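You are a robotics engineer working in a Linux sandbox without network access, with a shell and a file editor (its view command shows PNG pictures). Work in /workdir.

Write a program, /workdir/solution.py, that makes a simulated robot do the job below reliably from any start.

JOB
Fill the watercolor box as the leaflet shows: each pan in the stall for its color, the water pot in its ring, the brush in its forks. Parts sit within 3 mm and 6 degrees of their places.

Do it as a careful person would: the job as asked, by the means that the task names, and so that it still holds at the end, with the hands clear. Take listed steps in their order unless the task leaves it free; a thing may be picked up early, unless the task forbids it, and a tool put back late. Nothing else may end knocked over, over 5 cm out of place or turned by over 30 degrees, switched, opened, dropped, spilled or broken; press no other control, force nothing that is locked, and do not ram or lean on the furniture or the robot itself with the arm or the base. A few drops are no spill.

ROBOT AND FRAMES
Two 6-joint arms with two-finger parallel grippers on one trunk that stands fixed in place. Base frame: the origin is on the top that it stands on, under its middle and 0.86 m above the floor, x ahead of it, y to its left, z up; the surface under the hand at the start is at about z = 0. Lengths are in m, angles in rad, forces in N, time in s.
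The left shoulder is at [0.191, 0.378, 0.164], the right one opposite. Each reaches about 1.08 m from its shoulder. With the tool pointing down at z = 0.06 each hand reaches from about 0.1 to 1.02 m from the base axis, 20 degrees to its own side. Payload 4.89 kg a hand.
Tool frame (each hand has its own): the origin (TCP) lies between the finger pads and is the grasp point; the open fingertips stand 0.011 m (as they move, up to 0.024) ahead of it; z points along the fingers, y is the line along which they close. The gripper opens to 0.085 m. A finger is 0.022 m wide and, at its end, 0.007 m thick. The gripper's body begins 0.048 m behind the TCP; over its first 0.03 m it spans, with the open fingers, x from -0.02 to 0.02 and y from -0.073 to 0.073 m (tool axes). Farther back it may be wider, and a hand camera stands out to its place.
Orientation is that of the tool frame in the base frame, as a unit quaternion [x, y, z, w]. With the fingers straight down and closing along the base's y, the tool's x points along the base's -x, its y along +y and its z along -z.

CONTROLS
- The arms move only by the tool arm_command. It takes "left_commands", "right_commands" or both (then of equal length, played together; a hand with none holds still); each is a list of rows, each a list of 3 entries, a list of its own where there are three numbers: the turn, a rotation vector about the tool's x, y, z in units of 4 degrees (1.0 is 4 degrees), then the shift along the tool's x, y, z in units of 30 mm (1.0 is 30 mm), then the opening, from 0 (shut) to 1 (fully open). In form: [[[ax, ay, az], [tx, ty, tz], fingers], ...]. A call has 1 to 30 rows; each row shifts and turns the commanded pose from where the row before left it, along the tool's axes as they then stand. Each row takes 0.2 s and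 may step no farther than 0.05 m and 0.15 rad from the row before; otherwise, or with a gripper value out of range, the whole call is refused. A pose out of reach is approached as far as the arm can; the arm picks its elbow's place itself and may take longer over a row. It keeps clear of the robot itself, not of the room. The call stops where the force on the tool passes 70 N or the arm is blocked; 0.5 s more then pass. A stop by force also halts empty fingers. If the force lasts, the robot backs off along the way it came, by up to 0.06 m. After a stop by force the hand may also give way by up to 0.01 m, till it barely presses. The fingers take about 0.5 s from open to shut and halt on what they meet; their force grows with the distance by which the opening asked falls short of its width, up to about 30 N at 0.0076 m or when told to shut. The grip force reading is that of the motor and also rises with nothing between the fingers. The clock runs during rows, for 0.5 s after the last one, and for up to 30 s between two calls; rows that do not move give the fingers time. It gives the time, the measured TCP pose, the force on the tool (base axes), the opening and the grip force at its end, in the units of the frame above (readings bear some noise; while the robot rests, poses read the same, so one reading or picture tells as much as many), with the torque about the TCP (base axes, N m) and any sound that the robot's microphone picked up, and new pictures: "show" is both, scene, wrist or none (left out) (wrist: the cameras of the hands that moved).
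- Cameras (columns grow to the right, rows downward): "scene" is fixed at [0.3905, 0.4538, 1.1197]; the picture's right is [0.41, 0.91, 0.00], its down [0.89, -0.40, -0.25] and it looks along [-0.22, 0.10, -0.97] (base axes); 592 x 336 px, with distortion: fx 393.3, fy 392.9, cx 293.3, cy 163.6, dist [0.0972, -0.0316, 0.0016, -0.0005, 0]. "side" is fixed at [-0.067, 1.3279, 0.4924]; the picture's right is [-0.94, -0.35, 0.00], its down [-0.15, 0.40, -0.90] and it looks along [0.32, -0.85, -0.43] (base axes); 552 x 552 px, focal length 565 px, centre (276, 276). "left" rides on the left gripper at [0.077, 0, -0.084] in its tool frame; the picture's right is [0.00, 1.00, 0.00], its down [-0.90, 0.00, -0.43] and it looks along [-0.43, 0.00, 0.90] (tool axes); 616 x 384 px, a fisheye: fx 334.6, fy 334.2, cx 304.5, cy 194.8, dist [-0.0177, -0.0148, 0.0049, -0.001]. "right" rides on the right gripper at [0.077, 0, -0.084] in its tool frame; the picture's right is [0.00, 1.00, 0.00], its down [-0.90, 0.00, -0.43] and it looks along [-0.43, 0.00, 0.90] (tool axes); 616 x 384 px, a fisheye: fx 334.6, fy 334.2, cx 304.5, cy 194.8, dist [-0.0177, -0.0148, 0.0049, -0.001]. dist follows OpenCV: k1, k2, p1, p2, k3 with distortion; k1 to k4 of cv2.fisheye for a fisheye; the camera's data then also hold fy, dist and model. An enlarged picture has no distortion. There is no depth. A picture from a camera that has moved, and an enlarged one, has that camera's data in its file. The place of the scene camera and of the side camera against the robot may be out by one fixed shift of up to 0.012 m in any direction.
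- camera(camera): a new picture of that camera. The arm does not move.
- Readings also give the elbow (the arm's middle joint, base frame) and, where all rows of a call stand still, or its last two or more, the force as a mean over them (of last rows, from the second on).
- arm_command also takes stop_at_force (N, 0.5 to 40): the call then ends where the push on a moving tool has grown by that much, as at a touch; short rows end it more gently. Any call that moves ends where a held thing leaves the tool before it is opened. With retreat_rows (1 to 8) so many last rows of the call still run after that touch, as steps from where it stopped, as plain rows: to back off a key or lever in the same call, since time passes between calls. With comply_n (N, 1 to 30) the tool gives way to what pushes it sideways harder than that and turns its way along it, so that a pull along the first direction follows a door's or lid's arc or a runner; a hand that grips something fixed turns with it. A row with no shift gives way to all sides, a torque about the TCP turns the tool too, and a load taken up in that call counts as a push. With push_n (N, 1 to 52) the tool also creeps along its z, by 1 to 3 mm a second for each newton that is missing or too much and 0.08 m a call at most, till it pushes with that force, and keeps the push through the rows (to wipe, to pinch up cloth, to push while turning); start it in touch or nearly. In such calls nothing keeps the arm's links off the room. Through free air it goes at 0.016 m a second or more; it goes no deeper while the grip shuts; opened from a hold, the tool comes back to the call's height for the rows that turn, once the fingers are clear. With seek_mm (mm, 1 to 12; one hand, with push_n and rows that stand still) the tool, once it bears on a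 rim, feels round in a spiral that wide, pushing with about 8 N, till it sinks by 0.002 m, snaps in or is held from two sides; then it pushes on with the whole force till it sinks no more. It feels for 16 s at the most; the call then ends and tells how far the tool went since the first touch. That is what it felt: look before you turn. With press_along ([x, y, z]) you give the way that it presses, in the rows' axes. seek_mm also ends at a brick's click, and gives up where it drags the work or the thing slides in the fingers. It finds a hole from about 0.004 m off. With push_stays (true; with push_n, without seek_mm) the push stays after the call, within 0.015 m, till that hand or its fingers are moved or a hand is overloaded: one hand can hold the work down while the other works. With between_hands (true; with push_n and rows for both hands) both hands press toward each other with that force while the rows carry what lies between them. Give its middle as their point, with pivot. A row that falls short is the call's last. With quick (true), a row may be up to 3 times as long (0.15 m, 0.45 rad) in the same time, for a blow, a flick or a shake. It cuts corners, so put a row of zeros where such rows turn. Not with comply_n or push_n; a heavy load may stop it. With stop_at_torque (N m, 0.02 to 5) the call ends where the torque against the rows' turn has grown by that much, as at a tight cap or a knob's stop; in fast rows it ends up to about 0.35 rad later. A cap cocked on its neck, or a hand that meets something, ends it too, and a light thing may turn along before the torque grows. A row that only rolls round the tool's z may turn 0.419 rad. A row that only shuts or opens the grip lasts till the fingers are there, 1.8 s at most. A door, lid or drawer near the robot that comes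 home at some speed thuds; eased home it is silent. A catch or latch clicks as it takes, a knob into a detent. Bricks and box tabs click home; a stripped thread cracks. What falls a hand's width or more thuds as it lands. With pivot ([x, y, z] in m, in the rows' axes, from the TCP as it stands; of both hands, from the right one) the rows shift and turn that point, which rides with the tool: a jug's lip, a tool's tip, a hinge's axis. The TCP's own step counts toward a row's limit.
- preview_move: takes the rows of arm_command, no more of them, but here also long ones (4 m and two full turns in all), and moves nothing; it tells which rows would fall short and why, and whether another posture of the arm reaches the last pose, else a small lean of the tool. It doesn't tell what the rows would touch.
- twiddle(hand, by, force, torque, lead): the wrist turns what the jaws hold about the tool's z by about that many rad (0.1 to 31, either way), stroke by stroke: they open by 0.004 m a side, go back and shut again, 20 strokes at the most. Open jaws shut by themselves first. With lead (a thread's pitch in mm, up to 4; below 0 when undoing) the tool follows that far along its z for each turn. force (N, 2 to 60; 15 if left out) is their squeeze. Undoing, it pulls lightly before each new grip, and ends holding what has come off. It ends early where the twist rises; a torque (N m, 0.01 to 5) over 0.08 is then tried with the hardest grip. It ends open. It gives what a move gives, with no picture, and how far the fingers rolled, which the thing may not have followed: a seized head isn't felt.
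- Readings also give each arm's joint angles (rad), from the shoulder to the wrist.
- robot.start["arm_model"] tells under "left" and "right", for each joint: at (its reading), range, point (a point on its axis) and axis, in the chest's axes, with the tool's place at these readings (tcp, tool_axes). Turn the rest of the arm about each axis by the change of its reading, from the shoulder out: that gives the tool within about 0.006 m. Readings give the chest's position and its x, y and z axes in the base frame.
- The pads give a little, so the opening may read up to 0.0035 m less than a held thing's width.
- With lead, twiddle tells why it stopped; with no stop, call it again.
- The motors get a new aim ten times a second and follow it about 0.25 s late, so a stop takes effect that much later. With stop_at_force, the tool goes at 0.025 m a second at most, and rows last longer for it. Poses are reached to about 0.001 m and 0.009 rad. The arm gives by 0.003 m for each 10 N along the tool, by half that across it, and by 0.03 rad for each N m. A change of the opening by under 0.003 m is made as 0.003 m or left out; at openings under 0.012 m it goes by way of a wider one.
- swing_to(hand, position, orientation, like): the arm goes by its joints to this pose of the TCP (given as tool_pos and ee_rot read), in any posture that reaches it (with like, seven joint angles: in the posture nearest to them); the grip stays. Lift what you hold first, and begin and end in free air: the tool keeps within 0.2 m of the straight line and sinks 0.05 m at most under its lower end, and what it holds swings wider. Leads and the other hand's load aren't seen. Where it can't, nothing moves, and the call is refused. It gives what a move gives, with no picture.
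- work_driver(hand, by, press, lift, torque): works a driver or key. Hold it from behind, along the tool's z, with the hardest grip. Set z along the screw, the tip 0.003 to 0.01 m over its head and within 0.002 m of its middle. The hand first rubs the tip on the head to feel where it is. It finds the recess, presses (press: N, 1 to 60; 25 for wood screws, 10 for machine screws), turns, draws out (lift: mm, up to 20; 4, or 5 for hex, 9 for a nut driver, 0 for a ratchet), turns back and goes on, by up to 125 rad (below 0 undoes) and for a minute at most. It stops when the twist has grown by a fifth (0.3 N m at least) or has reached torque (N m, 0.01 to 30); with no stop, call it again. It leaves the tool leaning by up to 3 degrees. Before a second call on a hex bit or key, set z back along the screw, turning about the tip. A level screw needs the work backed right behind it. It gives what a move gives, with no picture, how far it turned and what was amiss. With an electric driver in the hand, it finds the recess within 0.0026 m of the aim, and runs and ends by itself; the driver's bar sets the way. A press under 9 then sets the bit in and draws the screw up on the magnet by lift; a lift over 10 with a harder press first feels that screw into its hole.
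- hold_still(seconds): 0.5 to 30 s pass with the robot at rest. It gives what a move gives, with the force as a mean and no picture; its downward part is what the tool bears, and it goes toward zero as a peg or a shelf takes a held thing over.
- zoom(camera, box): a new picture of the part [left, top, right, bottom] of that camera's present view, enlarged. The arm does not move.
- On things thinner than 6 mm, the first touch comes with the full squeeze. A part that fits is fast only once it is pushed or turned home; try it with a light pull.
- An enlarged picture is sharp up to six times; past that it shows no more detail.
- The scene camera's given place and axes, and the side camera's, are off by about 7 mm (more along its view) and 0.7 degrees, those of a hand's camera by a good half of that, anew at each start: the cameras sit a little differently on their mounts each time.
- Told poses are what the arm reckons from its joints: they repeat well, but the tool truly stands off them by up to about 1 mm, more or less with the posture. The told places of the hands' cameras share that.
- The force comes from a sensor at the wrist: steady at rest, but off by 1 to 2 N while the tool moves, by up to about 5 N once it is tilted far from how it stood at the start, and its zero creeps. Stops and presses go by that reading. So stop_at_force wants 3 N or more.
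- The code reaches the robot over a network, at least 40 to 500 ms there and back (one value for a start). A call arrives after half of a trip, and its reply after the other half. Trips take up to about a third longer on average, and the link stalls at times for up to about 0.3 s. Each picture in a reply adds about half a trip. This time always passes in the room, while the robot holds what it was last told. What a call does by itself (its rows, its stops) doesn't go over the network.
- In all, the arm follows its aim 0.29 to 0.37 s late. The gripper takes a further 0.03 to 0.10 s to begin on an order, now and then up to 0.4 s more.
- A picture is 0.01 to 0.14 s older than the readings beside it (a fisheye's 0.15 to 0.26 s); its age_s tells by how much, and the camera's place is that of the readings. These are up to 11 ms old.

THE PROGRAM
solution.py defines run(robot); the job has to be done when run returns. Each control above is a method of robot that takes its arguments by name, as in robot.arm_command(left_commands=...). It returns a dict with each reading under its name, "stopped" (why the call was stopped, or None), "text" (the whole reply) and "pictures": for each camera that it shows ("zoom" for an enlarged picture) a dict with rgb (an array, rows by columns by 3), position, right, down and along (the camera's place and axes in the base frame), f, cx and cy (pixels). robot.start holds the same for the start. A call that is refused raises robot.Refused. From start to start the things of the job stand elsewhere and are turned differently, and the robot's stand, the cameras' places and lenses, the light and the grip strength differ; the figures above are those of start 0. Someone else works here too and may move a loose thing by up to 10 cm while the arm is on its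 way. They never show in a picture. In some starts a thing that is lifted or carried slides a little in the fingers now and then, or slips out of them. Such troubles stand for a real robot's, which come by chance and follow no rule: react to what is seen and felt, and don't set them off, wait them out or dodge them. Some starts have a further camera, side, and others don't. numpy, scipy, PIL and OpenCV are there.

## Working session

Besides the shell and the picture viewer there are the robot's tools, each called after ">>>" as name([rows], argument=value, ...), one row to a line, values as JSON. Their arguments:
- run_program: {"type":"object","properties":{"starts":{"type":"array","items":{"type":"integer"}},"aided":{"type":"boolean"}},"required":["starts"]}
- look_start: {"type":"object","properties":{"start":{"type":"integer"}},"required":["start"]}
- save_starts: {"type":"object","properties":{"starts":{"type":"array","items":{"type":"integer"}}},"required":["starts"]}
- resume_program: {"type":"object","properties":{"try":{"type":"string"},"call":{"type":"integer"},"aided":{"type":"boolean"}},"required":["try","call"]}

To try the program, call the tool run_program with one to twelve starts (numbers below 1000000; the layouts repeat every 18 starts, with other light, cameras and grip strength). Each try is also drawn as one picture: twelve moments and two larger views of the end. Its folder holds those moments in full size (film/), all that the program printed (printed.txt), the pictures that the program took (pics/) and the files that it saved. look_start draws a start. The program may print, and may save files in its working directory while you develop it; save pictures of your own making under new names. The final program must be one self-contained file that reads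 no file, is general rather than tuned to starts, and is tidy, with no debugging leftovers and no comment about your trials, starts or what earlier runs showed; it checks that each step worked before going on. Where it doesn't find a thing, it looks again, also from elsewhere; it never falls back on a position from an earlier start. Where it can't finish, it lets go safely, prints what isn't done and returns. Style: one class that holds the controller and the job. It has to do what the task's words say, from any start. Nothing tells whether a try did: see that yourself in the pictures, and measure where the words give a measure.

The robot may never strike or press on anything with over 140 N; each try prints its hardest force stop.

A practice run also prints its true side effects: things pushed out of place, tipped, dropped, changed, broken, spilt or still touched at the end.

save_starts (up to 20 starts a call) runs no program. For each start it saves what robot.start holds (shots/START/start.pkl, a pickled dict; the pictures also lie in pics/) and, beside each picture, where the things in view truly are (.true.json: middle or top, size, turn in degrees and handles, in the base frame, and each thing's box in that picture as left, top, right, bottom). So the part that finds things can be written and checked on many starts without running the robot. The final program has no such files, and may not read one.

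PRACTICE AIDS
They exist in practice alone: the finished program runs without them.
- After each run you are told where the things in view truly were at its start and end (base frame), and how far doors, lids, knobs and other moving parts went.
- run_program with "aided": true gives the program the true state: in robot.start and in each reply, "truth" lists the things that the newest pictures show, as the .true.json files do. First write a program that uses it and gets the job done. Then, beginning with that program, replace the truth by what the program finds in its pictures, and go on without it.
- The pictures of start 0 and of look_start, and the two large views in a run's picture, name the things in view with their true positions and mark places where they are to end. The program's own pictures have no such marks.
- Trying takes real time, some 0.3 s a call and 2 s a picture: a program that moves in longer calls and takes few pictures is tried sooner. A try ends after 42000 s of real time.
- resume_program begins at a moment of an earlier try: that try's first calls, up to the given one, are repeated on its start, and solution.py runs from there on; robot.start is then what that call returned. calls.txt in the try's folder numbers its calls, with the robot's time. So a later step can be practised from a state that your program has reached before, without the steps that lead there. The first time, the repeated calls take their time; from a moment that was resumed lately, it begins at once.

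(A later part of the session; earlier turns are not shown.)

>>> run_program(starts=[200,201,202,203,204,205,206,207,208,209,210,211])

```text
start 200: the program ran to its end; ended at 722 s after 316 calls; force stops 0; side effects: none; picture: runs/017_start200/film.png
truly, at the start (base frame, m): paint pan middle [0.225, 0.313, 0.016], turned -25.0 degrees; paint pan middle [0.41, 0.721, 0.013], turned -36.0 degrees; paint pan middle [0.15, 0.217, 0.013], turned 111.0 degrees; paint pan middle [0.175, 0.814, 0.016], turned -180.0 degrees; paint pan middle [0.33, 0.669, 0.016], turned -126.0 degrees; paint pan middle [0.406, 0.371, 0.014], turned 56.0 degrees; paint pan middle [0.385, 0.798, 0.016], turned 148.0 degrees; paint pan middle [0.229, 0.197, 0.013], turned 37.0 degrees; paint pan middle [0.346, 0.733, 0.016], turned -127.0 degrees; paint pan middle [0.164, 0.315, 0.016], turned -80.0 degrees; water pot middle [0.315, 0.822, 0.025], turned 26.0 degrees; pocket brush middle [0.356, 0.308, 0.013], turned -90.0 degrees; glass mulling slab middle [0.52, -0.05, 0.005], turned -90.0 degrees; ink bottle middle [0.767, 0.063, 0.321], turned -89.0 degrees; glass muller middle [0.33, -0.05, 0.05], turned 90.0 degrees; ink bottle middle [0.762, 0.113, 0.321], turned -71.0 degrees
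truly, at the end (base frame, m): paint pan middle [0.262, 0.603, 0.02], turned 90.0 degrees; paint pan middle [0.262, 0.575, 0.02], turned 90.0 degrees; paint pan middle [0.262, 0.547, 0.02], turned -90.0 degrees; paint pan middle [0.262, 0.519, 0.02], turned -90.0 degrees; paint pan middle [0.262, 0.491, 0.02], turned 90.0 degrees; paint pan middle [0.2, 0.603, 0.02], turned 90.0 degrees; paint pan middle [0.2, 0.575, 0.02], turned 90.0 degrees; paint pan middle [0.201, 0.547, 0.02], turned 90.0 degrees; paint pan middle [0.201, 0.519, 0.02], turned 90.0 degrees; paint pan middle [0.201, 0.491, 0.02], turned -90.0 degrees; water pot middle [0.255, 0.444, 0.029], turned -21.0 degrees; pocket brush middle [0.232, 0.532, 0.028], turned -89.0 degrees; watercolor box middle [0.28, 0.519, 0.02], turned -90.0 degrees; watercolor parts board middle [0.28, 0.52, 0.006], turned -90.0 degrees; painting bench top left drawer middle [0.277, 0.68, -0.13], slid to 0.0 (shut 0.0, open 0.601); watercolor leaflet middle [0.552, 0.565, 0.133], turned -94.0 degrees
truly, parts that move: brush spinner crank turns from 0 (shut) to 360 (open) degrees: 0 at the start, 0 to 0 on the way, 0 at the end; ultrasonic run key slides from 0 (shut) to 4 (open) mm: -0 at the start, -0 to -0 on the way, -0 at the end; painting bench top left drawer slides from 0 (shut) to 601 (open) mm: 0 at the start, 0 to 0 on the way, 0 at the end; painting bench top right drawer slides from 0 (shut) to 601 (open) mm: 0 at the start, 0 to 0 on the way, 0 at the end; painting bench bottom right drawer slides from 0 (shut) to 601 (open) mm: 0 at the start, 0 to 0 on the way, 0 at the end; painting bench bottom left drawer slides from 0 (shut) to 601 (open) mm: 0 at the start, 0 to 0 on the way, 0 at the end
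The box is filled.
END [] 1897s real, 127s cpu

start 201: the program ran to its end; ended at 671 s after 320 calls; force stops 0; side effects: none; picture: runs/017_start201/film.png
truly, at the start (base frame, m): paint pan middle [0.412, 0.238, 0.013], turned -140.0 degrees; paint pan middle [0.24, 0.847, 0.012], turned 63.0 degrees; paint pan middle [0.336, 0.203, 0.014], turned -163.0 degrees; paint pan middle [0.334, 0.73, 0.016], turned -12.0 degrees; paint pan middle [0.413, 0.715, 0.008], turned -178.0 degrees; paint pan middle [0.146, 0.22, 0.013], turned 65.0 degrees; paint pan middle [0.415, 0.84, 0.008], turned 58.0 degrees; paint pan middle [0.309, 0.272, 0.016], turned -94.0 degrees; paint pan middle [0.301, 0.668, 0.016], turned -96.0 degrees; paint pan middle [0.228, 0.202, 0.014], turned -40.0 degrees; water pot middle [0.212, 0.672, 0.025], turned -118.0 degrees; pocket brush middle [0.356, 0.308, 0.013], turned -90.0 degrees; rinsing jar middle [0.49, 0.23, 0.05], turned 90.0 degrees; glass mulling slab middle [0.52, -0.05, 0.005], turned -90.0 degrees; glass muller middle [0.33, -0.05, 0.05], turned 90.0 degrees; watercolor leaflet middle [0.561, 0.511, 0.133], turned -89.0 degrees
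truly, at the end (base frame, m): paint pan middle [0.262, 0.604, 0.02], turned 90.0 degrees; paint pan middle [0.262, 0.575, 0.02], turned -90.0 degrees; paint pan middle [0.263, 0.548, 0.02], turned -90.0 degrees; paint pan middle [0.263, 0.519, 0.02], turned -90.0 degrees; paint pan middle [0.262, 0.492, 0.02], turned 90.0 degrees; paint pan middle [0.2, 0.603, 0.02], turned -90.0 degrees; paint pan middle [0.201, 0.575, 0.02], turned -90.0 degrees; paint pan middle [0.2, 0.547, 0.02], turned 90.0 degrees; paint pan middle [0.2, 0.519, 0.02], turned 90.0 degrees; paint pan middle [0.2, 0.492, 0.02], turned -90.0 degrees; water pot middle [0.256, 0.445, 0.029], turned -172.0 degrees; pocket brush middle [0.231, 0.532, 0.028], turned -89.0 degrees; watercolor box middle [0.28, 0.52, 0.02], turned -90.0 degrees; watercolor parts board middle [0.28, 0.52, 0.006], turned -90.0 degrees; painting bench top left drawer middle [0.277, 0.68, -0.13], slid to 0.0 (shut 0.0, open 0.601); airbrush colour cup middle [0.38, 0.91, 0.016], turned 90.0 degrees
truly, parts that move: brush spinner crank turns from 0 (shut) to 360 (open) degrees: 0 at the start, 0 to 0 on the way, 0 at the end; ultrasonic run key slides from 0 (shut) to 4 (open) mm: -0 at the start, -0 to -0 on the way, -0 at the end; painting bench top left drawer slides from 0 (shut) to 601 (open) mm: 0 at the start, 0 to 0 on the way, 0 at the end; painting bench top right drawer slides from 0 (shut) to 601 (open) mm: 0 at the start, 0 to 0 on the way, 0 at the end; painting bench bottom left drawer slides from 0 (shut) to 601 (open) mm: 0 at the start, 0 to 0 on the way, 0 at the end; painting bench bottom right drawer slides from 0 (shut) to 601 (open) mm: 0 at the start, 0 to 0 on the way, 0 at the end
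brown pan: it isn't held as it should be
The box is filled.
END [] 2040s real, 186s cpu

start 202: the program ran to its end; ended at 685 s after 341 calls; force stops 0; side effects: none; picture: runs/017_start202/film.png
truly, at the start (base frame, m): paint pan middle [0.291, 0.288, 0.016], turned 31.0 degrees; paint pan middle [0.163, 0.769, 0.016], turned -89.0 degrees; paint pan middle [0.238, 0.216, 0.016], turned -77.0 degrees; paint pan middle [0.343, 0.672, 0.016], turned -173.0 degrees; paint pan middle [0.145, 0.838, 0.008], turned -16.0 degrees; paint pan middle [0.15, 0.286, 0.012], turned -180.0 degrees; paint pan middle [0.264, 0.824, 0.016], turned -134.0 degrees; paint pan middle [0.166, 0.233, 0.016], turned -135.0 degrees; paint pan middle [0.365, 0.821, 0.016], turned 120.0 degrees; paint pan middle [0.294, 0.689, 0.016], turned -71.0 degrees; water pot middle [0.183, 0.697, 0.025], turned 127.0 degrees; pocket brush middle [0.356, 0.308, 0.013], turned -90.0 degrees; airbrush colour cup middle [0.38, 0.91, 0.016], turned 90.0 degrees; airbrush colour cup middle [0.38, 0.97, 0.016], turned 90.0 degrees; ultrasonic run key middle [0.471, 0.858, 0.03], slid to -0.0 (shut 0.0, open 0.004); yellow t-shirt middle [0.242, 0.97, 0.032], its own corners (two of the hem, then the upper outer ends) [[0.186, 0.932, 0.001], [0.226, 0.953, 0.001], [0.322, 0.922, 0.005], [0.203, 1.061, 0.001]], the middle of its top edge [0.318, 1.017, 0.009], 23% lying open
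truly, at the end (base frame, m): paint pan middle [0.261, 0.604, 0.02], turned 91.0 degrees; paint pan middle [0.261, 0.575, 0.02], turned -90.0 degrees; paint pan middle [0.262, 0.547, 0.02], turned 91.0 degrees; paint pan middle [0.262, 0.52, 0.02], turned -90.0 degrees; paint pan middle [0.261, 0.491, 0.02], turned -90.0 degrees; paint pan middle [0.199, 0.603, 0.02], turned -91.0 degrees; paint pan middle [0.2, 0.575, 0.02], turned 90.0 degrees; paint pan middle [0.199, 0.548, 0.02], turned 90.0 degrees; paint pan middle [0.2, 0.52, 0.02], turned 90.0 degrees; paint pan middle [0.199, 0.491, 0.02], turned -90.0 degrees; water pot middle [0.254, 0.444, 0.029], turned 56.0 degrees; pocket brush middle [0.23, 0.532, 0.028], turned -90.0 degrees; watercolor box middle [0.279, 0.52, 0.02], turned -90.0 degrees; watercolor parts board middle [0.28, 0.52, 0.006], turned -90.0 degrees; watercolor leaflet middle [0.549, 0.552, 0.133], turned -97.0 degrees; ultrasonic run key middle [0.471, 0.858, 0.03], slid to -0.0 (shut 0.0, open 0.004)
truly, parts that move: ultrasonic run key slides from 0 (shut) to 4 (open) mm: -0 at the start, -0 to -0 on the way, -0 at the end; brush spinner crank turns from 0 (shut) to 360 (open) degrees: 0 at the start, 0 to 0 on the way, 0 at the end
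purple pan: it isn't where it was
The box is filled.
END [] 2171s real, 226s cpu

start 203: the program ran to its end; ended at 722 s after 316 calls; force stops 0; side effects: none; picture: runs/017_start203/film.png
truly, at the start (base frame, m): paint pan middle [0.317, 0.256, 0.016], turned 30.0 degrees; paint pan middle [0.213, 0.799, 0.016], turned 50.0 degrees; paint pan middle [0.404, 0.25, 0.015], turned -74.0 degrees; paint pan middle [0.413, 0.779, 0.012], turned 1.0 degrees; paint pan middle [0.205, 0.672, 0.016], turned -88.0 degrees; paint pan middle [0.163, 0.217, 0.016], turned -70.0 degrees; paint pan middle [0.344, 0.747, 0.016], turned 98.0 degrees; paint pan middle [0.414, 0.347, 0.013], turned 59.0 degrees; paint pan middle [0.257, 0.687, 0.016], turned 70.0 degrees; paint pan middle [0.241, 0.381, 0.016], turned -73.0 degrees; water pot middle [0.311, 0.807, 0.025], turned -54.0 degrees; pocket brush middle [0.356, 0.308, 0.013], turned -90.0 degrees; airbrush colour cup middle [0.38, 0.91, 0.016], turned 90.0 degrees; airbrush colour cup middle [0.38, 0.97, 0.016], turned 90.0 degrees; ultrasonic run key middle [0.471, 0.858, 0.03], slid to -0.0 (shut 0.0, open 0.004); yellow t-shirt middle [0.242, 0.97, 0.032], its own corners (two of the hem, then the upper outer ends) [[0.186, 0.932, 0.001], [0.226, 0.953, 0.001], [0.322, 0.922, 0.005], [0.203, 1.061, 0.001]], the middle of its top edge [0.318, 1.017, 0.009], 23% lying open
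truly, at the end (base frame, m): paint pan middle [0.263, 0.604, 0.02], turned 90.0 degrees; paint pan middle [0.262, 0.576, 0.02], turned -90.0 degrees; paint pan middle [0.263, 0.548, 0.02], turned -90.0 degrees; paint pan middle [0.263, 0.52, 0.02], turned -91.0 degrees; paint pan middle [0.263, 0.492, 0.02], turned -90.0 degrees; paint pan middle [0.2, 0.604, 0.02], turned 90.0 degrees; paint pan middle [0.201, 0.576, 0.02], turned 90.0 degrees; paint pan middle [0.2, 0.548, 0.02], turned -90.0 degrees; paint pan middle [0.2, 0.52, 0.02], turned 91.0 degrees; paint pan middle [0.201, 0.492, 0.02], turned -90.0 degrees; water pot middle [0.255, 0.445, 0.029], turned -105.0 degrees; pocket brush middle [0.231, 0.532, 0.028], turned -91.0 degrees; watercolor box middle [0.28, 0.52, 0.02], turned -90.0 degrees; watercolor parts board middle [0.28, 0.52, 0.006], turned -90.0 degrees; airbrush colour cup middle [0.38, 0.91, 0.016], turned 90.0 degrees; yellow t-shirt middle [0.242, 0.97, 0.032], its own corners (two of the hem, then the upper outer ends) [[0.186, 0.932, 0.001], [0.226, 0.953, 0.001], [0.322, 0.922, 0.005], [0.203, 1.061, 0.001]], the middle of its top edge [0.318, 1.017, 0.009], 23% lying open
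truly, parts that move: ultrasonic run key slides from 0 (shut) to 4 (open) mm: -0 at the start, -0 to -0 on the way, -0 at the end; brush spinner crank turns from 0 (shut) to 360 (open) degrees: 0 at the start, 0 to 0 on the way, 0 at the end
The box is filled.
END [] 2124s real, 186s cpu

start 204: the program ran to its end; ended at 688 s after 283 calls; force stops 0; side effects: none; picture: runs/017_start204/film.png
truly, at the start (base frame, m): paint pan middle [0.275, 0.368, 0.016], turned -98.0 degrees; paint pan middle [0.234, 0.759, 0.016], turned 44.0 degrees; paint pan middle [0.273, 0.206, 0.015], turned 160.0 degrees; paint pan middle [0.357, 0.673, 0.016], turned -9.0 degrees; paint pan middle [0.145, 0.799, 0.012], turned -10.0 degrees; paint pan middle [0.305, 0.302, 0.016], turned -68.0 degrees; paint pan middle [0.321, 0.775, 0.016], turned 75.0 degrees; paint pan middle [0.208, 0.318, 0.016], turned 131.0 degrees; paint pan middle [0.214, 0.68, 0.016], turned -115.0 degrees; paint pan middle [0.182, 0.226, 0.016], turned -158.0 degrees; water pot middle [0.282, 0.838, 0.023], turned 8.0 degrees; pocket brush middle [0.356, 0.308, 0.013], turned -90.0 degrees; glass mulling slab middle [0.52, -0.05, 0.005], turned -90.0 degrees; glass muller middle [0.33, -0.05, 0.05], turned 90.0 degrees; rinsing jar middle [0.49, 0.23, 0.05], turned 90.0 degrees; ink bottle middle [0.767, 0.063, 0.321], turned -89.0 degrees
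truly, at the end (base frame, m): paint pan middle [0.262, 0.603, 0.02], turned 90.0 degrees; paint pan middle [0.262, 0.575, 0.02], turned 91.0 degrees; paint pan middle [0.262, 0.548, 0.02], turned 90.0 degrees; paint pan middle [0.262, 0.52, 0.02], turned -90.0 degrees; paint pan middle [0.262, 0.491, 0.02], turned -90.0 degrees; paint pan middle [0.2, 0.604, 0.02], turned 90.0 degrees; paint pan middle [0.2, 0.575, 0.02], turned -90.0 degrees; paint pan middle [0.201, 0.547, 0.02], turned -90.0 degrees; paint pan middle [0.201, 0.519, 0.02], turned -90.0 degrees; paint pan middle [0.201, 0.491, 0.02], turned -90.0 degrees; water pot middle [0.256, 0.444, 0.029], turned -168.0 degrees; pocket brush middle [0.23, 0.531, 0.028], turned -90.0 degrees; watercolor box middle [0.28, 0.519, 0.02], turned -90.0 degrees; watercolor parts board middle [0.28, 0.52, 0.006], turned -90.0 degrees; watercolor leaflet middle [0.549, 0.567, 0.133], turned -85.0 degrees; airbrush colour cup middle [0.38, 0.91, 0.016], turned 90.0 degrees
truly, parts that move: ultrasonic run key slides from 0 (shut) to 4 (open) mm: -0 at the start, -0 to -0 on the way, -0 at the end; brush spinner crank turns from 0 (shut) to 360 (open) degrees: 0 at the start, 0 to 0 on the way, 0 at the end
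The box is filled.
END [] 2153s real, 228s cpu

start 205: the program ran to its end; ended at 2213 s after 800 calls; force stops 0; side effects: none; picture: runs/017_start205/film.png
truly, at the start (base frame, m): paint pan middle [0.244, 0.374, 0.016], turned 172.0 degrees; paint pan middle [0.41, 0.758, 0.013], turned 60.0 degrees; paint pan middle [0.295, 0.204, 0.014], turned -50.0 degrees; paint pan middle [0.246, 0.761, 0.016], turned 153.0 degrees; paint pan middle [0.243, 0.825, 0.016], turned -173.0 degrees; paint pan middle [0.273, 0.284, 0.016], turned -116.0 degrees; paint pan middle [0.393, 0.672, 0.016], turned -106.0 degrees; paint pan middle [0.221, 0.197, 0.013], turned -122.0 degrees; paint pan middle [0.307, 0.789, 0.016], turned -160.0 degrees; paint pan middle [0.182, 0.339, 0.016], turned 154.0 degrees; water pot middle [0.306, 0.676, 0.025], turned 123.0 degrees; pocket brush middle [0.356, 0.308, 0.013], turned -90.0 degrees; ink bottle middle [0.762, 0.113, 0.321], turned -71.0 degrees; ink bottle middle [0.767, 0.063, 0.321], turned -89.0 degrees; ink bottle middle [0.78, -0.007, 0.321], turned -59.0 degrees; watercolor box middle [0.28, 0.52, 0.02], turned -90.0 degrees
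truly, at the end (base frame, m): paint pan middle [0.262, 0.603, 0.02], turned -90.0 degrees; paint pan middle [0.26, 0.643, 0.021], turned 134.0 degrees; paint pan middle [0.261, 0.548, 0.02], turned -90.0 degrees; paint pan middle [0.262, 0.52, 0.02], turned 90.0 degrees; paint pan middle [0.262, 0.492, 0.02], turned -90.0 degrees; paint pan middle [0.2, 0.604, 0.02], turned -90.0 degrees; paint pan middle [0.2, 0.576, 0.02], turned 90.0 degrees; paint pan middle [0.2, 0.548, 0.02], turned -90.0 degrees; paint pan middle [0.2, 0.52, 0.02], turned 90.0 degrees; paint pan middle [0.2, 0.492, 0.02], turned 90.0 degrees; water pot middle [0.254, 0.445, 0.029], turned 72.0 degrees; pocket brush middle [0.23, 0.532, 0.028], turned -91.0 degrees; watercolor box middle [0.28, 0.52, 0.02], turned -90.0 degrees; watercolor parts board middle [0.28, 0.52, 0.006], turned -90.0 degrees; watercolor leaflet middle [0.634, 0.528, 0.133], turned -93.0 degrees; brush spinner crank middle [0.548, -0.4, 0.046], turned to 0.0 degrees (shut 0.0, open 360.0)
truly, parts that move: brush spinner crank turns from 0 (shut) to 360 (open) degrees: 0 at the start, 0 to 0 on the way, 0 at the end; ultrasonic run key slides from 0 (shut) to 4 (open) mm: -0 at the start, -0 to -0 on the way, -0 at the end
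orange pan: it isn't held as it should be
orange pan: it isn't where it was
orange pan: it isn't in sight
orange pan: it isn't in sight
orange pan: it isn't in sight
orange pan: it isn't in sight
orange pan: it isn't in sight
orange pan: it isn't in sight
orange pan: it isn't in sight
orange pan: it isn't in sight
orange pan: it isn't in sight
orange pan: it isn't in sight
Traceback (most recent call last):
  File "solution.py", line 1197, in run
    try: J.run()
         ~~~~~^^
  File "solution.py", line 1107, in run
    self.work()
    ~~~~~~~~~^^
  File "solution.py", line 1101, in work
    self.review()
    ~~~~~~~~~~~^^
  File "solution.py", line 1168, in review
    Job.review(s); s.say('REVIEW',[p.name for p in s.parts if not p.done])
    ~~~~~~~~~~^^^
  File "solution.py", line 1085, in review
    views = self.inspect(apply(self.box, RIM), 0.22)
  File "solution.py", line 483, in inspect
    self.move(route)
    ~~~~~~~~~^^^^^^^
  File "solution.py", line 1177, in move
    try: ok=Job.move(s,poses,hand,**kw); return ok
            ~~~~~~~~^^^^^^^^^^^^^^^^^^^
  File "solution.py", line 419, in move
    self.command(np.linalg.inv(leg[:-1]) @ leg[1:], hand, **options)
    ~~~~~~~~~~~~^^^^^^^^^^^^^^^^^^^^^^^^^^^^^^^^^^^^^^^^^^^^^^^^^^^^
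  File "solution.py", line 1192, in command
    Job.command(s,steps,hand,**o)
    ~~~~~~~~~~~^^^^^^^^^^^^^^^^^^
  File "solution.py", line 401, in command
    self.state = self.robot.arm_command(**{f"{hand}_commands": rows}, **options)
                 ~~~~~~~~~~~~~~~~~~~~~~^^^^^^^^^^^^^^^^^^^^^^^^^^^^^^^^^^^^^^^^^
  File "solution.py", line 1134, in g
    if s.n>CAP: raise ValueError('call cap')
                ^^^^^^^^^^^^^^^^^^^^^^^^^^^^
ValueError: call cap
END ['orange pan'] 4736s real, 664s cpu

start 206: the program ran to its end; ended at 640 s after 292 calls; force stops 0; side effects: none; picture: runs/017_start206/film.png
truly, at the start (base frame, m): paint pan middle [0.322, 0.349, 0.016], turned 174.0 degrees; paint pan middle [0.297, 0.846, 0.012], turned 16.0 degrees; paint pan middle [0.231, 0.31, 0.016], turned -10.0 degrees; paint pan middle [0.357, 0.679, 0.016], turned 121.0 degrees; paint pan middle [0.408, 0.8, 0.014], turned -62.0 degrees; paint pan middle [0.197, 0.373, 0.016], turned 157.0 degrees; paint pan middle [0.36, 0.731, 0.016], turned 4.0 degrees; paint pan middle [0.205, 0.202, 0.014], turned 47.0 degrees; paint pan middle [0.264, 0.368, 0.016], turned 33.0 degrees; paint pan middle [0.312, 0.256, 0.016], turned -72.0 degrees; water pot middle [0.3, 0.764, 0.025], turned 126.0 degrees; pocket brush middle [0.356, 0.308, 0.013], turned -90.0 degrees; glass muller middle [0.33, -0.05, 0.05], turned 90.0 degrees; paint rag middle [0.256, 0.092, 0.001], its own corners [[0.336, 0.02, 0.001], [0.328, 0.168, 0.003], [0.181, 0.162, 0.003], [0.189, 0.015, 0.002]], 100% lying open; yellow t-shirt middle [0.242, 0.97, 0.032], its own corners (two of the hem, then the upper outer ends) [[0.186, 0.932, 0.001], [0.226, 0.953, 0.001],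 [0.322, 0.922, 0.005], [0.203, 1.061, 0.001]], the middle of its top edge [0.318, 1.017, 0.009], 23% lying open; rinsing jar middle [0.49, 0.23, 0.05], turned 90.0 degrees
truly, at the end (base frame, m): paint pan middle [0.262, 0.604, 0.02], turned -90.0 degrees; paint pan middle [0.261, 0.576, 0.02], turned 90.0 degrees; paint pan middle [0.262, 0.548, 0.02], turned 90.0 degrees; paint pan middle [0.262, 0.52, 0.02], turned -90.0 degrees; paint pan middle [0.262, 0.492, 0.02], turned 90.0 degrees; paint pan middle [0.2, 0.604, 0.02], turned -90.0 degrees; paint pan middle [0.2, 0.576, 0.02], turned -90.0 degrees; paint pan middle [0.199, 0.548, 0.02], turned 90.0 degrees; paint pan middle [0.2, 0.52, 0.02], turned 90.0 degrees; paint pan middle [0.199, 0.492, 0.02], turned -90.0 degrees; water pot middle [0.255, 0.445, 0.029], turned 75.0 degrees; pocket brush middle [0.231, 0.532, 0.028], turned -89.0 degrees; watercolor box middle [0.28, 0.52, 0.02], turned -90.0 degrees; watercolor parts board middle [0.28, 0.52, 0.006], turned -90.0 degrees; airbrush colour cup middle [0.38, 0.91, 0.016], turned 90.0 degrees; yellow t-shirt middle [0.242, 0.97, 0.032], its own corners (two of the hem, then the upper outer ends) [[0.186, 0.932, 0.001], [0.226, 0.953, 0.001], [0.322, 0.922, 0.005], [0.203, 1.061, 0.001]], the middle of its top edge [0.318, 1.017, 0.009], 23% lying open
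truly, parts that move: brush spinner crank turns from 0 (shut) to 360 (open) degrees: 0 at the start, 0 to 0 on the way, 0 at the end; ultrasonic run key slides from 0 (shut) to 4 (open) mm: -0 at the start, -0 to -0 on the way, -0 at the end
The box is filled.
END [] 1861s real, 154s cpu

start 207: the program ran to its end; ended at 805 s after 335 calls; force stops 0; side effects: none; picture: runs/017_start207/film.png
truly, at the start (base frame, m): paint pan middle [0.405, 0.377, 0.015], turned 121.0 degrees; paint pan middle [0.279, 0.782, 0.016], turned -89.0 degrees; paint pan middle [0.143, 0.227, 0.008], turned -167.0 degrees; paint pan middle [0.302, 0.669, 0.016], turned -129.0 degrees; paint pan middle [0.197, 0.729, 0.016], turned 26.0 degrees; paint pan middle [0.258, 0.271, 0.016], turned 22.0 degrees; paint pan middle [0.13, 0.722, 0.008], turned -54.0 degrees; paint pan middle [0.344, 0.199, 0.013], turned -146.0 degrees; paint pan middle [0.264, 0.841, 0.013], turned 33.0 degrees; paint pan middle [0.184, 0.323, 0.016], turned -37.0 degrees; water pot middle [0.388, 0.775, 0.025], turned -137.0 degrees; pocket brush middle [0.356, 0.308, 0.013], turned -90.0 degrees; glass mulling slab middle [0.52, -0.05, 0.005], turned -90.0 degrees; glass muller middle [0.33, -0.05, 0.05], turned 90.0 degrees; airbrush colour cup middle [0.38, 0.91, 0.016], turned 90.0 degrees; ultrasonic run key middle [0.471, 0.858, 0.03], slid to -0.0 (shut 0.0, open 0.004)
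truly, at the end (base frame, m): paint pan middle [0.262, 0.603, 0.02], turned 90.0 degrees; paint pan middle [0.261, 0.575, 0.02], turned -89.0 degrees; paint pan middle [0.262, 0.548, 0.02], turned -90.0 degrees; paint pan middle [0.262, 0.519, 0.02], turned -89.0 degrees; paint pan middle [0.262, 0.491, 0.02], turned -90.0 degrees; paint pan middle [0.2, 0.603, 0.02], turned 91.0 degrees; paint pan middle [0.2, 0.575, 0.02], turned -90.0 degrees; paint pan middle [0.2, 0.547, 0.02], turned -90.0 degrees; paint pan middle [0.2, 0.519, 0.02], turned -89.0 degrees; paint pan middle [0.2, 0.491, 0.02], turned -90.0 degrees; water pot middle [0.255, 0.444, 0.029], turned 103.0 degrees; pocket brush middle [0.23, 0.532, 0.028], turned -91.0 degrees; watercolor box middle [0.28, 0.519, 0.02], turned -90.0 degrees; watercolor parts board middle [0.28, 0.52, 0.006], turned -90.0 degrees; airbrush colour cup middle [0.38, 0.91, 0.016], turned 90.0 degrees; yellow t-shirt middle [0.242, 0.97, 0.032], its own corners (two of the hem, then the upper outer ends) [[0.186, 0.932, 0.001], [0.226, 0.953, 0.001], [0.322, 0.922, 0.005], [0.203, 1.061, 0.001]], the middle of its top edge [0.318, 1.017, 0.009], 23% lying open
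truly, parts that move: ultrasonic run key slides from 0 (shut) to 4 (open) mm: -0 at the start, -0 to -0 on the way, -0 at the end; brush spinner crank turns from 0 (shut) to 360 (open) degrees: 0 at the start, 0 to 0 on the way, 0 at the end
red pan: the hand can't get there
yellow pan: it isn't held as it should be
The box is filled.
END [] 2158s real, 162s cpu

start 208: the program ran to its end; ended at 777 s after 370 calls; force stops 0; side effects: none; picture: runs/017_start208/film.png
truly, at the start (base frame, m): paint pan middle [0.398, 0.341, 0.016], turned -139.0 degrees; paint pan middle [0.383, 0.707, 0.016], turned 5.0 degrees; paint pan middle [0.195, 0.378, 0.016], turned -44.0 degrees; paint pan middle [0.303, 0.672, 0.016], turned -25.0 degrees; paint pan middle [0.269, 0.78, 0.016], turned -149.0 degrees; paint pan middle [0.259, 0.269, 0.016], turned 175.0 degrees; paint pan middle [0.191, 0.757, 0.016], turned -39.0 degrees; paint pan middle [0.163, 0.212, 0.016], turned -35.0 degrees; paint pan middle [0.337, 0.794, 0.016], turned 95.0 degrees; paint pan middle [0.317, 0.283, 0.016], turned -33.0 degrees; water pot middle [0.394, 0.807, 0.025], turned -84.0 degrees; pocket brush middle [0.356, 0.308, 0.013], turned -90.0 degrees; glass muller middle [0.33, -0.05, 0.05], turned 90.0 degrees; yellow t-shirt middle [0.242, 0.97, 0.032], its own corners (two of the hem, then the upper outer ends) [[0.186, 0.932, 0.001], [0.226, 0.953, 0.001], [0.322, 0.922, 0.005], [0.203, 1.061, 0.001]], the middle of its top edge [0.318, 1.017, 0.009], 23% lying open; paint rag middle [0.256, 0.092, 0.001], its own corners [[0.336, 0.02, 0.001], [0.328, 0.168, 0.003], [0.181, 0.162, 0.003], [0.189, 0.015, 0.002]], 100% lying open; rinsing jar middle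 [0.49, 0.23, 0.05], turned 90.0 degrees
truly, at the end (base frame, m): paint pan middle [0.261, 0.604, 0.02], turned 90.0 degrees; paint pan middle [0.261, 0.576, 0.02], turned 91.0 degrees; paint pan middle [0.261, 0.547, 0.02], turned 90.0 degrees; paint pan middle [0.262, 0.52, 0.02], turned -90.0 degrees; paint pan middle [0.261, 0.492, 0.02], turned 90.0 degrees; paint pan middle [0.199, 0.604, 0.02], turned -90.0 degrees; paint pan middle [0.2, 0.575, 0.02], turned -90.0 degrees; paint pan middle [0.199, 0.548, 0.02], turned 90.0 degrees; paint pan middle [0.199, 0.519, 0.02], turned -90.0 degrees; paint pan middle [0.199, 0.492, 0.02], turned -89.0 degrees; water pot middle [0.254, 0.445, 0.029], turned 155.0 degrees; pocket brush middle [0.23, 0.53, 0.031], turned -90.0 degrees; watercolor box middle [0.279, 0.52, 0.02], turned -90.0 degrees; watercolor parts board middle [0.28, 0.52, 0.006], turned -90.0 degrees; painting bench top left drawer middle [0.277, 0.68, -0.13], slid to 0.0 (shut 0.0, open 0.601); watercolor leaflet middle [0.562, 0.57, 0.133], turned -86.0 degrees
truly, parts that move: brush spinner crank turns from 0 (shut) to 360 (open) degrees: 0 at the start, 0 to 0 on the way, 0 at the end; ultrasonic run key slides from 0 (shut) to 4 (open) mm: -0 at the start, -0 to -0 on the way, -0 at the end; painting bench top left drawer slides from 0 (shut) to 601 (open) mm: 0 at the start, 0 to 0 on the way, 0 at the end; painting bench top right drawer slides from 0 (shut) to 601 (open) mm: 0 at the start, 0 to 0 on the way, 0 at the end; painting bench bottom left drawer slides from 0 (shut) to 601 (open) mm: 0 at the start, 0 to 0 on the way, 0 at the end; painting bench bottom right drawer slides from 0 (shut) to 601 (open) mm: 0 at the start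, 0 to 0 on the way, 0 at the end
brush: there is no way to take it
brush: there is no way to take it
brush: there is no way to take it
brush: there is no way to take it
brush: there is no way to take it
brush: there is no way to take it
brush: there is no way to take it
brush: there is no way to take it
brush: there is no way to take it
brush: there is no way to take it
brush: there is no way to take it
brush: there is no way to take it
brush: there is no way to take it
brush: there is no way to take it
brush: there is no way to take it
brush: there is no way to take it
brush: there is no way to take it
Not in place: brush.
END ['brush'] 2272s real, 205s cpu

start 209: the program ran to its end; ended at 673 s after 301 calls; force stops 0; side effects: none; picture: runs/017_start209/film.png
truly, at the start (base frame, m): paint pan middle [0.41, 0.311, 0.013], turned -130.0 degrees; paint pan middle [0.18, 0.677, 0.016], turned -89.0 degrees; paint pan middle [0.259, 0.222, 0.016], turned 24.0 degrees; paint pan middle [0.269, 0.767, 0.016], turned -133.0 degrees; paint pan middle [0.186, 0.787, 0.016], turned 76.0 degrees; paint pan middle [0.3, 0.288, 0.016], turned 111.0 degrees; paint pan middle [0.334, 0.796, 0.016], turned 73.0 degrees; paint pan middle [0.154, 0.222, 0.014], turned 27.0 degrees; paint pan middle [0.313, 0.677, 0.016], turned -32.0 degrees; paint pan middle [0.26, 0.37, 0.016], turned 131.0 degrees; water pot middle [0.388, 0.705, 0.025], turned 25.0 degrees; pocket brush middle [0.356, 0.308, 0.013], turned -90.0 degrees; watercolor leaflet middle [0.588, 0.512, 0.133], turned -93.0 degrees; watercolor box middle [0.28, 0.52, 0.02], turned -90.0 degrees; watercolor parts board middle [0.28, 0.52, 0.006], turned -90.0 degrees; ink bottle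 middle [0.767, 0.063, 0.321], turned -89.0 degrees
truly, at the end (base frame, m): paint pan middle [0.261, 0.603, 0.02], turned 90.0 degrees; paint pan middle [0.261, 0.575, 0.02], turned -90.0 degrees; paint pan middle [0.262, 0.547, 0.02], turned 90.0 degrees; paint pan middle [0.261, 0.519, 0.02], turned -90.0 degrees; paint pan middle [0.261, 0.491, 0.02], turned 90.0 degrees; paint pan middle [0.199, 0.603, 0.02], turned -90.0 degrees; paint pan middle [0.2, 0.576, 0.02], turned 90.0 degrees; paint pan middle [0.199, 0.547, 0.02], turned -90.0 degrees; paint pan middle [0.199, 0.519, 0.02], turned -90.0 degrees; paint pan middle [0.2, 0.492, 0.02], turned 90.0 degrees; water pot middle [0.255, 0.445, 0.033], turned -89.0 degrees; pocket brush middle [0.356, 0.308, 0.013], turned -90.0 degrees; paint rag middle [0.256, 0.092, 0.001], its own corners [[0.336, 0.02, 0.001], [0.328, 0.168, 0.003], [0.181, 0.162, 0.003], [0.189, 0.015, 0.002]], 100% lying open; brush spinner crank middle [0.548, -0.4, 0.046], turned to 0.0 degrees (shut 0.0, open 360.0); wooden palette middle [0.28, -0.23, 0.003], turned -86.0 degrees; wet green brush middle [0.33, -0.421, 0.005], turned -89.0 degrees
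truly, parts that move: brush spinner crank turns from 0 (shut) to 360 (open) degrees: 0 at the start, 0 to 0 on the way, 0 at the end; ultrasonic run key slides from 0 (shut) to 4 (open) mm: -0 at the start, -0 to -0 on the way, -0 at the end
orange pan: it isn't where it was
Traceback (most recent call last):
  File "solution.py", line 1197, in run
    try: J.run()
         ~~~~~^^
  File "solution.py", line 1107, in run
    self.work()
    ~~~~~~~~~^^
  File "solution.py", line 1099, in work
    self.fill(part)
    ~~~~~~~~~^^^^^^
  File "solution.py", line 1075, in fill
    self.locate(part)
    ~~~~~~~~~~~^^^^^^
  File "solution.py", line 893, in locate
    sightings.append(self.measure(part, guess))
                     ~~~~~~~~~~~~^^^^^^^^^^^^^
  File "solution.py", line 1181, in measure
    s.depth+=1; r=Job.measure(s,part,guess); s.depth-=1
                  ~~~~~~~~~~~^^^^^^^^^^^^^^
  File "solution.py", line 879, in measure
    where, score = best(self.fit_part(part, guess, views, reaches) for reaches in (REACHES, REACHES[3:]))
                   ~~~~^^^^^^^^^^^^^^^^^^^^^^^^^^^^^^^^^^^^^^^^^^^^^^^^^^^^^^^^^^^^^^^^^^^^^^^^^^^^^^^^^^
  File "solution.py", line 72, in best
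    return max(scored, key=lambda pair: pair[1], default=(None, 0))
  File "solution.py", line 879, in <genexpr>
    where, score = best(self.fit_part(part, guess, views, reaches) for reaches in (REACHES, REACHES[3:]))
                        ~~~~~~~~~~~~~^^^^^^^^^^^^^^^^^^^^^^^^^^^^^
  File "solution.py", line 1147, in fit_part
    r=Job.fit_part(s,part,guess,views,*a); s.last.append(r); s.lastv=views
  File "solution.py", line 703, in fit_part
    found = self.fit(guess, outline, views, reaches, spread)
  File "solution.py", line 1152, in fit
    r=Job.fit(s,guess,outline,views,*a)
  File "solution.py", line 692, in fit
    miss = misses(marks, step)
  File "solution.py", line 684, in misses
    return np.concatenate([
           ~~~~~~~~~~~~~~^^
ValueError: need at least one array to concatenate
END ['water pot', 'brush'] 1987s real, 218s cpu

start 210: the program ran to its end; ended at 669 s after 285 calls; force stops 0; side effects: none; picture: runs/017_start210/film.png
truly, at the start (base frame, m): paint pan middle [0.3, 0.277, 0.016], turned 166.0 degrees; paint pan middle [0.247, 0.676, 0.016], turned -180.0 degrees; paint pan middle [0.398, 0.3, 0.016], turned -143.0 degrees; paint pan middle [0.352, 0.665, 0.016], turned 42.0 degrees; paint pan middle [0.332, 0.837, 0.014], turned 170.0 degrees; paint pan middle [0.237, 0.2, 0.013], turned 131.0 degrees; paint pan middle [0.346, 0.758, 0.016], turned -39.0 degrees; paint pan middle [0.171, 0.292, 0.016], turned -179.0 degrees; paint pan middle [0.232, 0.815, 0.016], turned 74.0 degrees; paint pan middle [0.317, 0.331, 0.016], turned -172.0 degrees; water pot middle [0.195, 0.674, 0.025], turned -10.0 degrees; pocket brush middle [0.356, 0.308, 0.013], turned -90.0 degrees; airbrush colour cup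 middle [0.38, 0.91, 0.016], turned 90.0 degrees; airbrush colour cup middle [0.38, 0.97, 0.016], turned 90.0 degrees; ultrasonic run key middle [0.471, 0.858, 0.03], slid to -0.0 (shut 0.0, open 0.004); yellow t-shirt middle [0.242, 0.97, 0.032], its own corners (two of the hem, then the upper outer ends) [[0.186, 0.932, 0.001], [0.226, 0.953, 0.001], [0.322, 0.922, 0.005], [0.203, 1.061, 0.001]], the middle of its top edge [0.318, 1.017, 0.009], 23% lying open
truly, at the end (base frame, m): paint pan middle [0.263, 0.604, 0.02], turned -90.0 degrees; paint pan middle [0.262, 0.576, 0.02], turned 90.0 degrees; paint pan middle [0.262, 0.548, 0.02], turned 90.0 degrees; paint pan middle [0.262, 0.52, 0.02], turned 90.0 degrees; paint pan middle [0.262, 0.492, 0.02], turned -90.0 degrees; paint pan middle [0.201, 0.604, 0.02], turned 90.0 degrees; paint pan middle [0.2, 0.576, 0.02], turned -91.0 degrees; paint pan middle [0.201, 0.548, 0.02], turned -90.0 degrees; paint pan middle [0.201, 0.52, 0.02], turned -90.0 degrees; paint pan middle [0.2, 0.492, 0.02], turned -90.0 degrees; water pot middle [0.255, 0.445, 0.029], turned -68.0 degrees; pocket brush middle [0.231, 0.532, 0.028], turned -90.0 degrees; watercolor box middle [0.28, 0.52, 0.02], turned -90.0 degrees; watercolor parts board middle [0.28, 0.52, 0.006], turned -90.0 degrees; watercolor leaflet middle [0.555, 0.584, 0.133], turned -87.0 degrees; airbrush colour cup middle [0.38, 0.91, 0.016], turned 90.0 degrees
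truly, parts that move: ultrasonic run key slides from 0 (shut) to 4 (open) mm: -0 at the start, -0 to -0 on the way, -0 at the end; brush spinner crank turns from 0 (shut) to 360 (open) degrees: 0 at the start, 0 to 0 on the way, 0 at the end
The box is filled.
END [] 2031s real, 185s cpu

start 211: the program ran to its end; ended at 709 s after 317 calls; force stops 0; side effects: none; picture: runs/017_start211/film.png
truly, at the start (base frame, m): paint pan middle [0.408, 0.328, 0.014], turned -144.0 degrees; paint pan middle [0.267, 0.726, 0.016], turned -68.0 degrees; paint pan middle [0.292, 0.227, 0.016], turned 151.0 degrees; paint pan middle [0.381, 0.811, 0.016], turned -131.0 degrees; paint pan middle [0.156, 0.844, 0.012], turned -49.0 degrees; paint pan middle [0.166, 0.331, 0.016], turned 49.0 degrees; paint pan middle [0.384, 0.752, 0.016], turned -12.0 degrees; paint pan middle [0.157, 0.199, 0.013], turned -17.0 degrees; paint pan middle [0.171, 0.767, 0.016], turned -161.0 degrees; paint pan middle [0.221, 0.323, 0.016], turned -140.0 degrees; water pot middle [0.271, 0.784, 0.025], turned -126.0 degrees; pocket brush middle [0.356, 0.308, 0.013], turned -90.0 degrees; airbrush colour cup middle [0.38, 0.91, 0.016], turned 90.0 degrees; airbrush colour cup middle [0.38, 0.97, 0.016], turned 90.0 degrees; ultrasonic run key middle [0.471, 0.858, 0.03], slid to -0.0 (shut 0.0, open 0.004); yellow t-shirt middle [0.242, 0.97, 0.032], its own corners (two of the hem, then the upper outer ends) [[0.186, 0.932, 0.001], [0.226, 0.953, 0.001], [0.322, 0.922, 0.005], [0.203, 1.061, 0.001]], the middle of its top edge [0.318, 1.017, 0.009], 23% lying open
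truly, at the end (base frame, m): paint pan middle [0.261, 0.603, 0.02], turned 90.0 degrees; paint pan middle [0.261, 0.576, 0.02], turned 90.0 degrees; paint pan middle [0.262, 0.548, 0.02], turned -90.0 degrees; paint pan middle [0.262, 0.519, 0.02], turned 90.0 degrees; paint pan middle [0.261, 0.491, 0.02], turned 90.0 degrees; paint pan middle [0.2, 0.604, 0.02], turned -90.0 degrees; paint pan middle [0.2, 0.575, 0.02], turned -90.0 degrees; paint pan middle [0.2, 0.548, 0.02], turned -90.0 degrees; paint pan middle [0.199, 0.52, 0.02], turned -90.0 degrees; paint pan middle [0.2, 0.492, 0.02], turned -90.0 degrees; water pot middle [0.254, 0.444, 0.029], turned 145.0 degrees; pocket brush middle [0.231, 0.533, 0.028], turned -90.0 degrees; watercolor box middle [0.28, 0.52, 0.02], turned -90.0 degrees; watercolor parts board middle [0.28, 0.52, 0.006], turned -90.0 degrees; painting bench top left drawer middle [0.277, 0.68, -0.13], slid to 0.0 (shut 0.0, open 0.601); airbrush colour cup middle [0.38, 0.91, 0.016], turned 90.0 degrees
truly, parts that move: ultrasonic run key slides from 0 (shut) to 4 (open) mm: -0 at the start, -0 to -0 on the way, -0 at the end; brush spinner crank turns from 0 (shut) to 360 (open) degrees: 0 at the start, 0 to 0 on the way, 0 at the end; painting bench top left drawer slides from 0 (shut) to 601 (open) mm: 0 at the start, 0 to 0 on the way, 0 at the end; painting bench bottom left drawer slides from 0 (shut) to 601 (open) mm: 0 at the start, 0 to 0 on the way, 0 at the end; painting bench top right drawer slides from 0 (shut) to 601 (open) mm: 0 at the start, 0 to 0 on the way, 0 at the end; painting bench bottom right drawer slides from 0 (shut) to 601 (open) mm: 0 at the start, 0 to 0 on the way, 0 at the end
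The box is filled.
END [] 2081s real, 168s cpu
```

```bash
cd /workdir
for s in 205; do grep -n "PLAN orange" runs/017_start$s/dev.txt | head -2; awk '/PLAN orange/{f=1} f{print; n++} n>34{exit}' runs/017_start$s/dev.txt | cut -c1-200; done
```

```text
41:[50 167s] PLAN orange pan direct 24 6.0 [151.  32.] [ 0. 45.] [404. 766.  38.] [275. 577.  44.]
56:[111 327s] PLAN orange pan STAGE 24 6.0 [-12.  34.] [120. -50.] [505. 431.  44.] [312. 350.  35.]
[50 167s] PLAN orange pan direct 24 6.0 [151.  32.] [ 0. 45.] [404. 766.  38.] [275. 577.  44.]
[52 175s]   fit pick [52] 1.00 [408.3 758.3  13.4] [-0.7 -0.4  0.3  0.3  0.2 -0.2]
[54 180s]   move pick [-0.2 -0.7 -0.2  0.4  0.2 -0.5] F [0.6, -0.5, -0.7] open 0.0361  
[55 182s]   grip 16.0 -> 24.0 33.8 [0.8, -0.5, -1.1]
[57 190s]   MOVE-SHORT go [ 1.5 -0.7 -0.1  0.1  0.1  0.1] F [-0.1, 1.3, -1.1] open 0.0128 stopped in row 25 (left hand): the held thing left the tool; the commanded pose is now the measured one ([-0.7
[57 190s] MISHAP it isn't held as it should be
[58 191s]   grip 16.0 -> 15.6 0.1 [-0.1, 1.4, -1.3]
[63 200s]   MEASURE orange pan [61, 63] 0.00 [262.1 575.2  57. ] up 1.00
[67 207s]   detect orange pan [65, 67] 0.38 [510. 430.  24.] up 0.87
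[71 218s]   detect orange pan [69, 71] 0.37 [503. 443.  26.] up 0.17
[71 218s]   MEASURE orange pan [69, 71] 0.37 [502.9 443.   26.1] up 0.17
[99 289s]   detect orange pan [97, 99] 0.41 [503. 435.  26.] up 0.15
[103 297s]   detect orange pan [101, 103] 0.52 [488. 434.  29.] up 0.10
[103 297s]   MEASURE orange pan [101, 103] 0.52 [487.6 434.4  29.1] up 0.10
[111 327s]   fit level [101, 103] 0.18 [487.4 434.2  30.1] [-0.2 -0.2 -0.   0.  -0.   1.6]
[111 327s] PLAN orange pan STAGE 24 6.0 [-12.  34.] [120. -50.] [505. 431.  44.] [312. 350.  35.]
[113 337s]   fit pick [113] 0.00 [487.6 434.4  29.1] [0. 0. 0. 0. 0. 0.]
[113 337s] MISHAP it isn't where it was
[114 339s]   grip 36.0 -> 36.7 0.1 [-1.2, 0.2, 1.0]
[119 347s]   MEASURE orange pan [117, 119] 0.01 [487.4 434.5  29.1] up 0.10
[123 354s]   detect orange pan [121, 123] 0.35 [357. 291.  38.] up 0.03
[127 364s]   MEASURE orange pan [125, 127] 0.24 [362.5 286.2  35.3] up 0.19
[143 408s]   detect orange pan [141, 143] 0.46 [259. 972.  28.] up 0.04
[147 424s]   MEASURE orange pan [145, 147] 0.14 [216.2 976.7  16.4] up -0.99
[156 453s]   detect orange pan [154, 156] 0.38 [278. 953.  17.] up 1.00
[160 462s]   MEASURE orange pan [158, 160] 0.22 [276.9 941.7  22.6] up 0.83
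[172 505s]   detect orange pan [170, 172] 0.41 [355. 280.  24.] up -0.10
[176 515s]   MEASURE orange pan [174, 176] 0.20 [356.6 278.6  25.7] up -0.14
[176 515s] MISHAP it isn't in sight
[177 518s]   grip 36.0 -> 36.7 0.1 [-0.1, -0.9, -2.9]
[181 527s]   detect orange pan [179, 181] 0.36 [259. 930.  26.] up 0.08
[185 539s]   MEASURE orange pan [183, 185] 0.12 [302.2 922.8  26.8] up -0.02
[217 637s] MISHAP it isn't in sight
[218 640s]   grip 36.0 -> 36.7 0.1 [1.0, -1.0, -0.6]
[234 683s]   detect orange pan [232, 234] 0.42 [193. 970.  27.] up 0.00
```

```bash
cd /workdir && awk '/PLAN brush/{f=1} f{print; n++} n>22{exit}' runs/017_start208/dev.txt | cut -c1-200; echo ------; awk '/PLAN water/{f=1} f{print; n++} n>22{exit}' runs/017_start209/dev.txt | cut -c1-300; echo -----; grep -B3 -A3 "can't get" runs/017_start207/dev.txt | cut -c1-400
```

```text
[263 592s] PLAN brush direct 9 6.0 [-90.  -5.] [-90.  -5.] [356. 310.  35.] [230. 532.  55.]
[265 597s]   fit pick [265] 0.80 [355.9 310.4  12.7] [ 0.1 -0.3  0.1 -0.4  0.   0. ]
[267 602s]   move pick [ 0.  -0.2  0.  -0.4  0.1  0. ] F [-0.2, 0.4, 0.3] open 0.0213  
[268 604s]   grip 1.0 -> 8.7 41.6 [-0.2, 0.4, 0.1]
[271 609s]   HOLD [0.77 0.78 0.75] [ 0.2 -0.1  0.1 -0.   0.1 -0.1]
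[272 609s]   box [272] 0.79 [ 0.2 -0.5 -0.   0.   0.   0.1]
[273 612s]   move set_down [-0.2  0.   0.6  0.3 -0.1 -0.1] F [-0.4, -0.5, 0.4] open 0.0087  
[274 614s]   move set_down [-0.1 -0.6 -0.  -0.7 -0.  -0.1] F [-0.2, 0.1, 2.3] open 0.0087  
[275 616s]   grip 12.1 -> 11.6 0.0 [-0.3, -0.1, 0.4]
[280 625s]   MEASURE brush [278, 280] 0.85 [230.4 532.   30.6] up 1.00
[280 625s] NOT-SEATED brush [ 0.1 -0.7  1.9] up [ 0.   -2.67] yaw 0.1
[280 625s] MISHAP there is no way to take it
[281 627s]   grip 12.1 -> 11.6 0.0 [-0.9, -0.2, -0.2]
[285 633s]   MEASURE brush [283, 285] 0.85 [230.1 531.7  30.7] up 1.00
[285 633s] NOT-SEATED brush [-0.2 -1.1  2. ] up [ 0.   -2.95] yaw 0.2
[285 633s] MISHAP there is no way to take it
[286 635s]   grip 12.1 -> 11.6 0.0 [1.1, -0.3, 0.4]
[290 641s]   MEASURE brush [288, 290] 0.87 [230.2 532.   30.5] up 1.00
[290 641s] NOT-SEATED brush [-0.1 -0.7  1.8] up [-0.   -2.98] yaw 0.1
[290 641s] MISHAP there is no way to take it
[291 643s]   grip 12.1 -> 11.6 0.1 [-0.5, -0.6, 0.7]
[295 649s]   MEASURE brush [293, 295] 0.87 [230.1 531.7  30.1] up 1.00
[295 649s] NOT-SEATED brush [-0.2 -1.   1.4] up [-0.   -3.14] yaw 0.1
------
[256 528s] PLAN water pot direct 38 6.0 [147.  20.] [30. 20.] [378. 711.  47.] [263. 449.  52.]
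[258 561s]   fit pick [258] 0.88 [387.1 704.9  25. ] [-0.4  0.4  0.1 -0.2 -0.   0. ]
[260 566s]   move pick [ 0.2  0.1  0.2  0.1 -0.2  0.2] F [-2.3, -1.1, 0.3] open 0.0499  
[261 568s]   grip 30.0 -> 37.5 23.9 [-2.1, -1.2, 0.1]
[264 574s]   HOLD [0.61 0.59 0.63] [ 1.5 -0.5 -1.5 -0.5 -2.9 -0.2]
[265 574s]   box [265] 0.96 [ 0.6  0.   0.1 -0.  -0.   0.1]
[266 580s]   move set_down [ 0.1 -0.4 -0.2  0.2 -0.  -0.2] F [-1.4, 0.1, -0.1] open 0.0375  
[267 582s]   MOVE-SHORT set_down [ 0.5 -0.2  8.1  0.3  0.  -0.2] F [-1.3, 0.4, 0.2] open 0.0375 stopped in row 3 (left hand): the force on the tool changed by as much as was asked; the commanded pose now lies on the row's line, as far along as the tool got ([-0.735, -0.311, 0.0, 2.573, 1.871, 1.648,
[268 583s]   grip 40.9 -> 40.5 0.0 [-1.5, 0.2, 0.2]
[273 589s]   MEASURE water pot [271, 273] 0.56 [255.  444.7  37.5] up 0.99
[277 599s]   detect water pot [275, 277] 0.44 [226. 164.  31.] up 0.96
[281 612s]   detect water pot [279, 281] 0.43 [215. 142.  32.] up 0.82
[281 612s]   MEASURE water pot [279, 281] 0.43 [214.8 142.3  32.2] up 0.82
[301 673s]   detect water pot [299, 301] 0.44 [ -2. 364.  26.] up -0.06
-----
[92 257s]   fit level [90, 92] 0.98 [142.9 227.1   8. ] [ 0.  -0.  -0.3  0.  -0.   0.1]
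[92 257s] PLAN red pan direct 36 6.0 [13. 40.] [90. 40.] [149. 228.  30.] [261. 555.  43.]
[93 260s]   MOVE-SHORT go [ 12.2  -7.6  48.3  -3.1 -38.8 -23.1] F [0.2, -0.6, 0.1] open 0.0479  ([0.372, -0.81, 0.0, 2.641, 1.813, 1.51, 0.154], array([13., 40.]), array([149.22, 228.46,  64.67]), ["left hand out of reach, approached as far as the arm can: row 3 (row 3: the arm would meet the robot's body; short by 0.006 m and 0.105 rad)"])
[93 260s] MISHAP the hand can't get there
[94 261s]   grip 48.0 -> 47.9 0.1 [0.1, -0.4, 0.3]
[98 267s]   MEASURE red pan [96, 98] 0.99 [143.2 227.1   8.6] up 1.00
[98 267s]   fit level [96, 98] 0.99 [143.1 227.1   8.4] [-0.1 -0.   0.2 -0.  -0.  -0. ]
```

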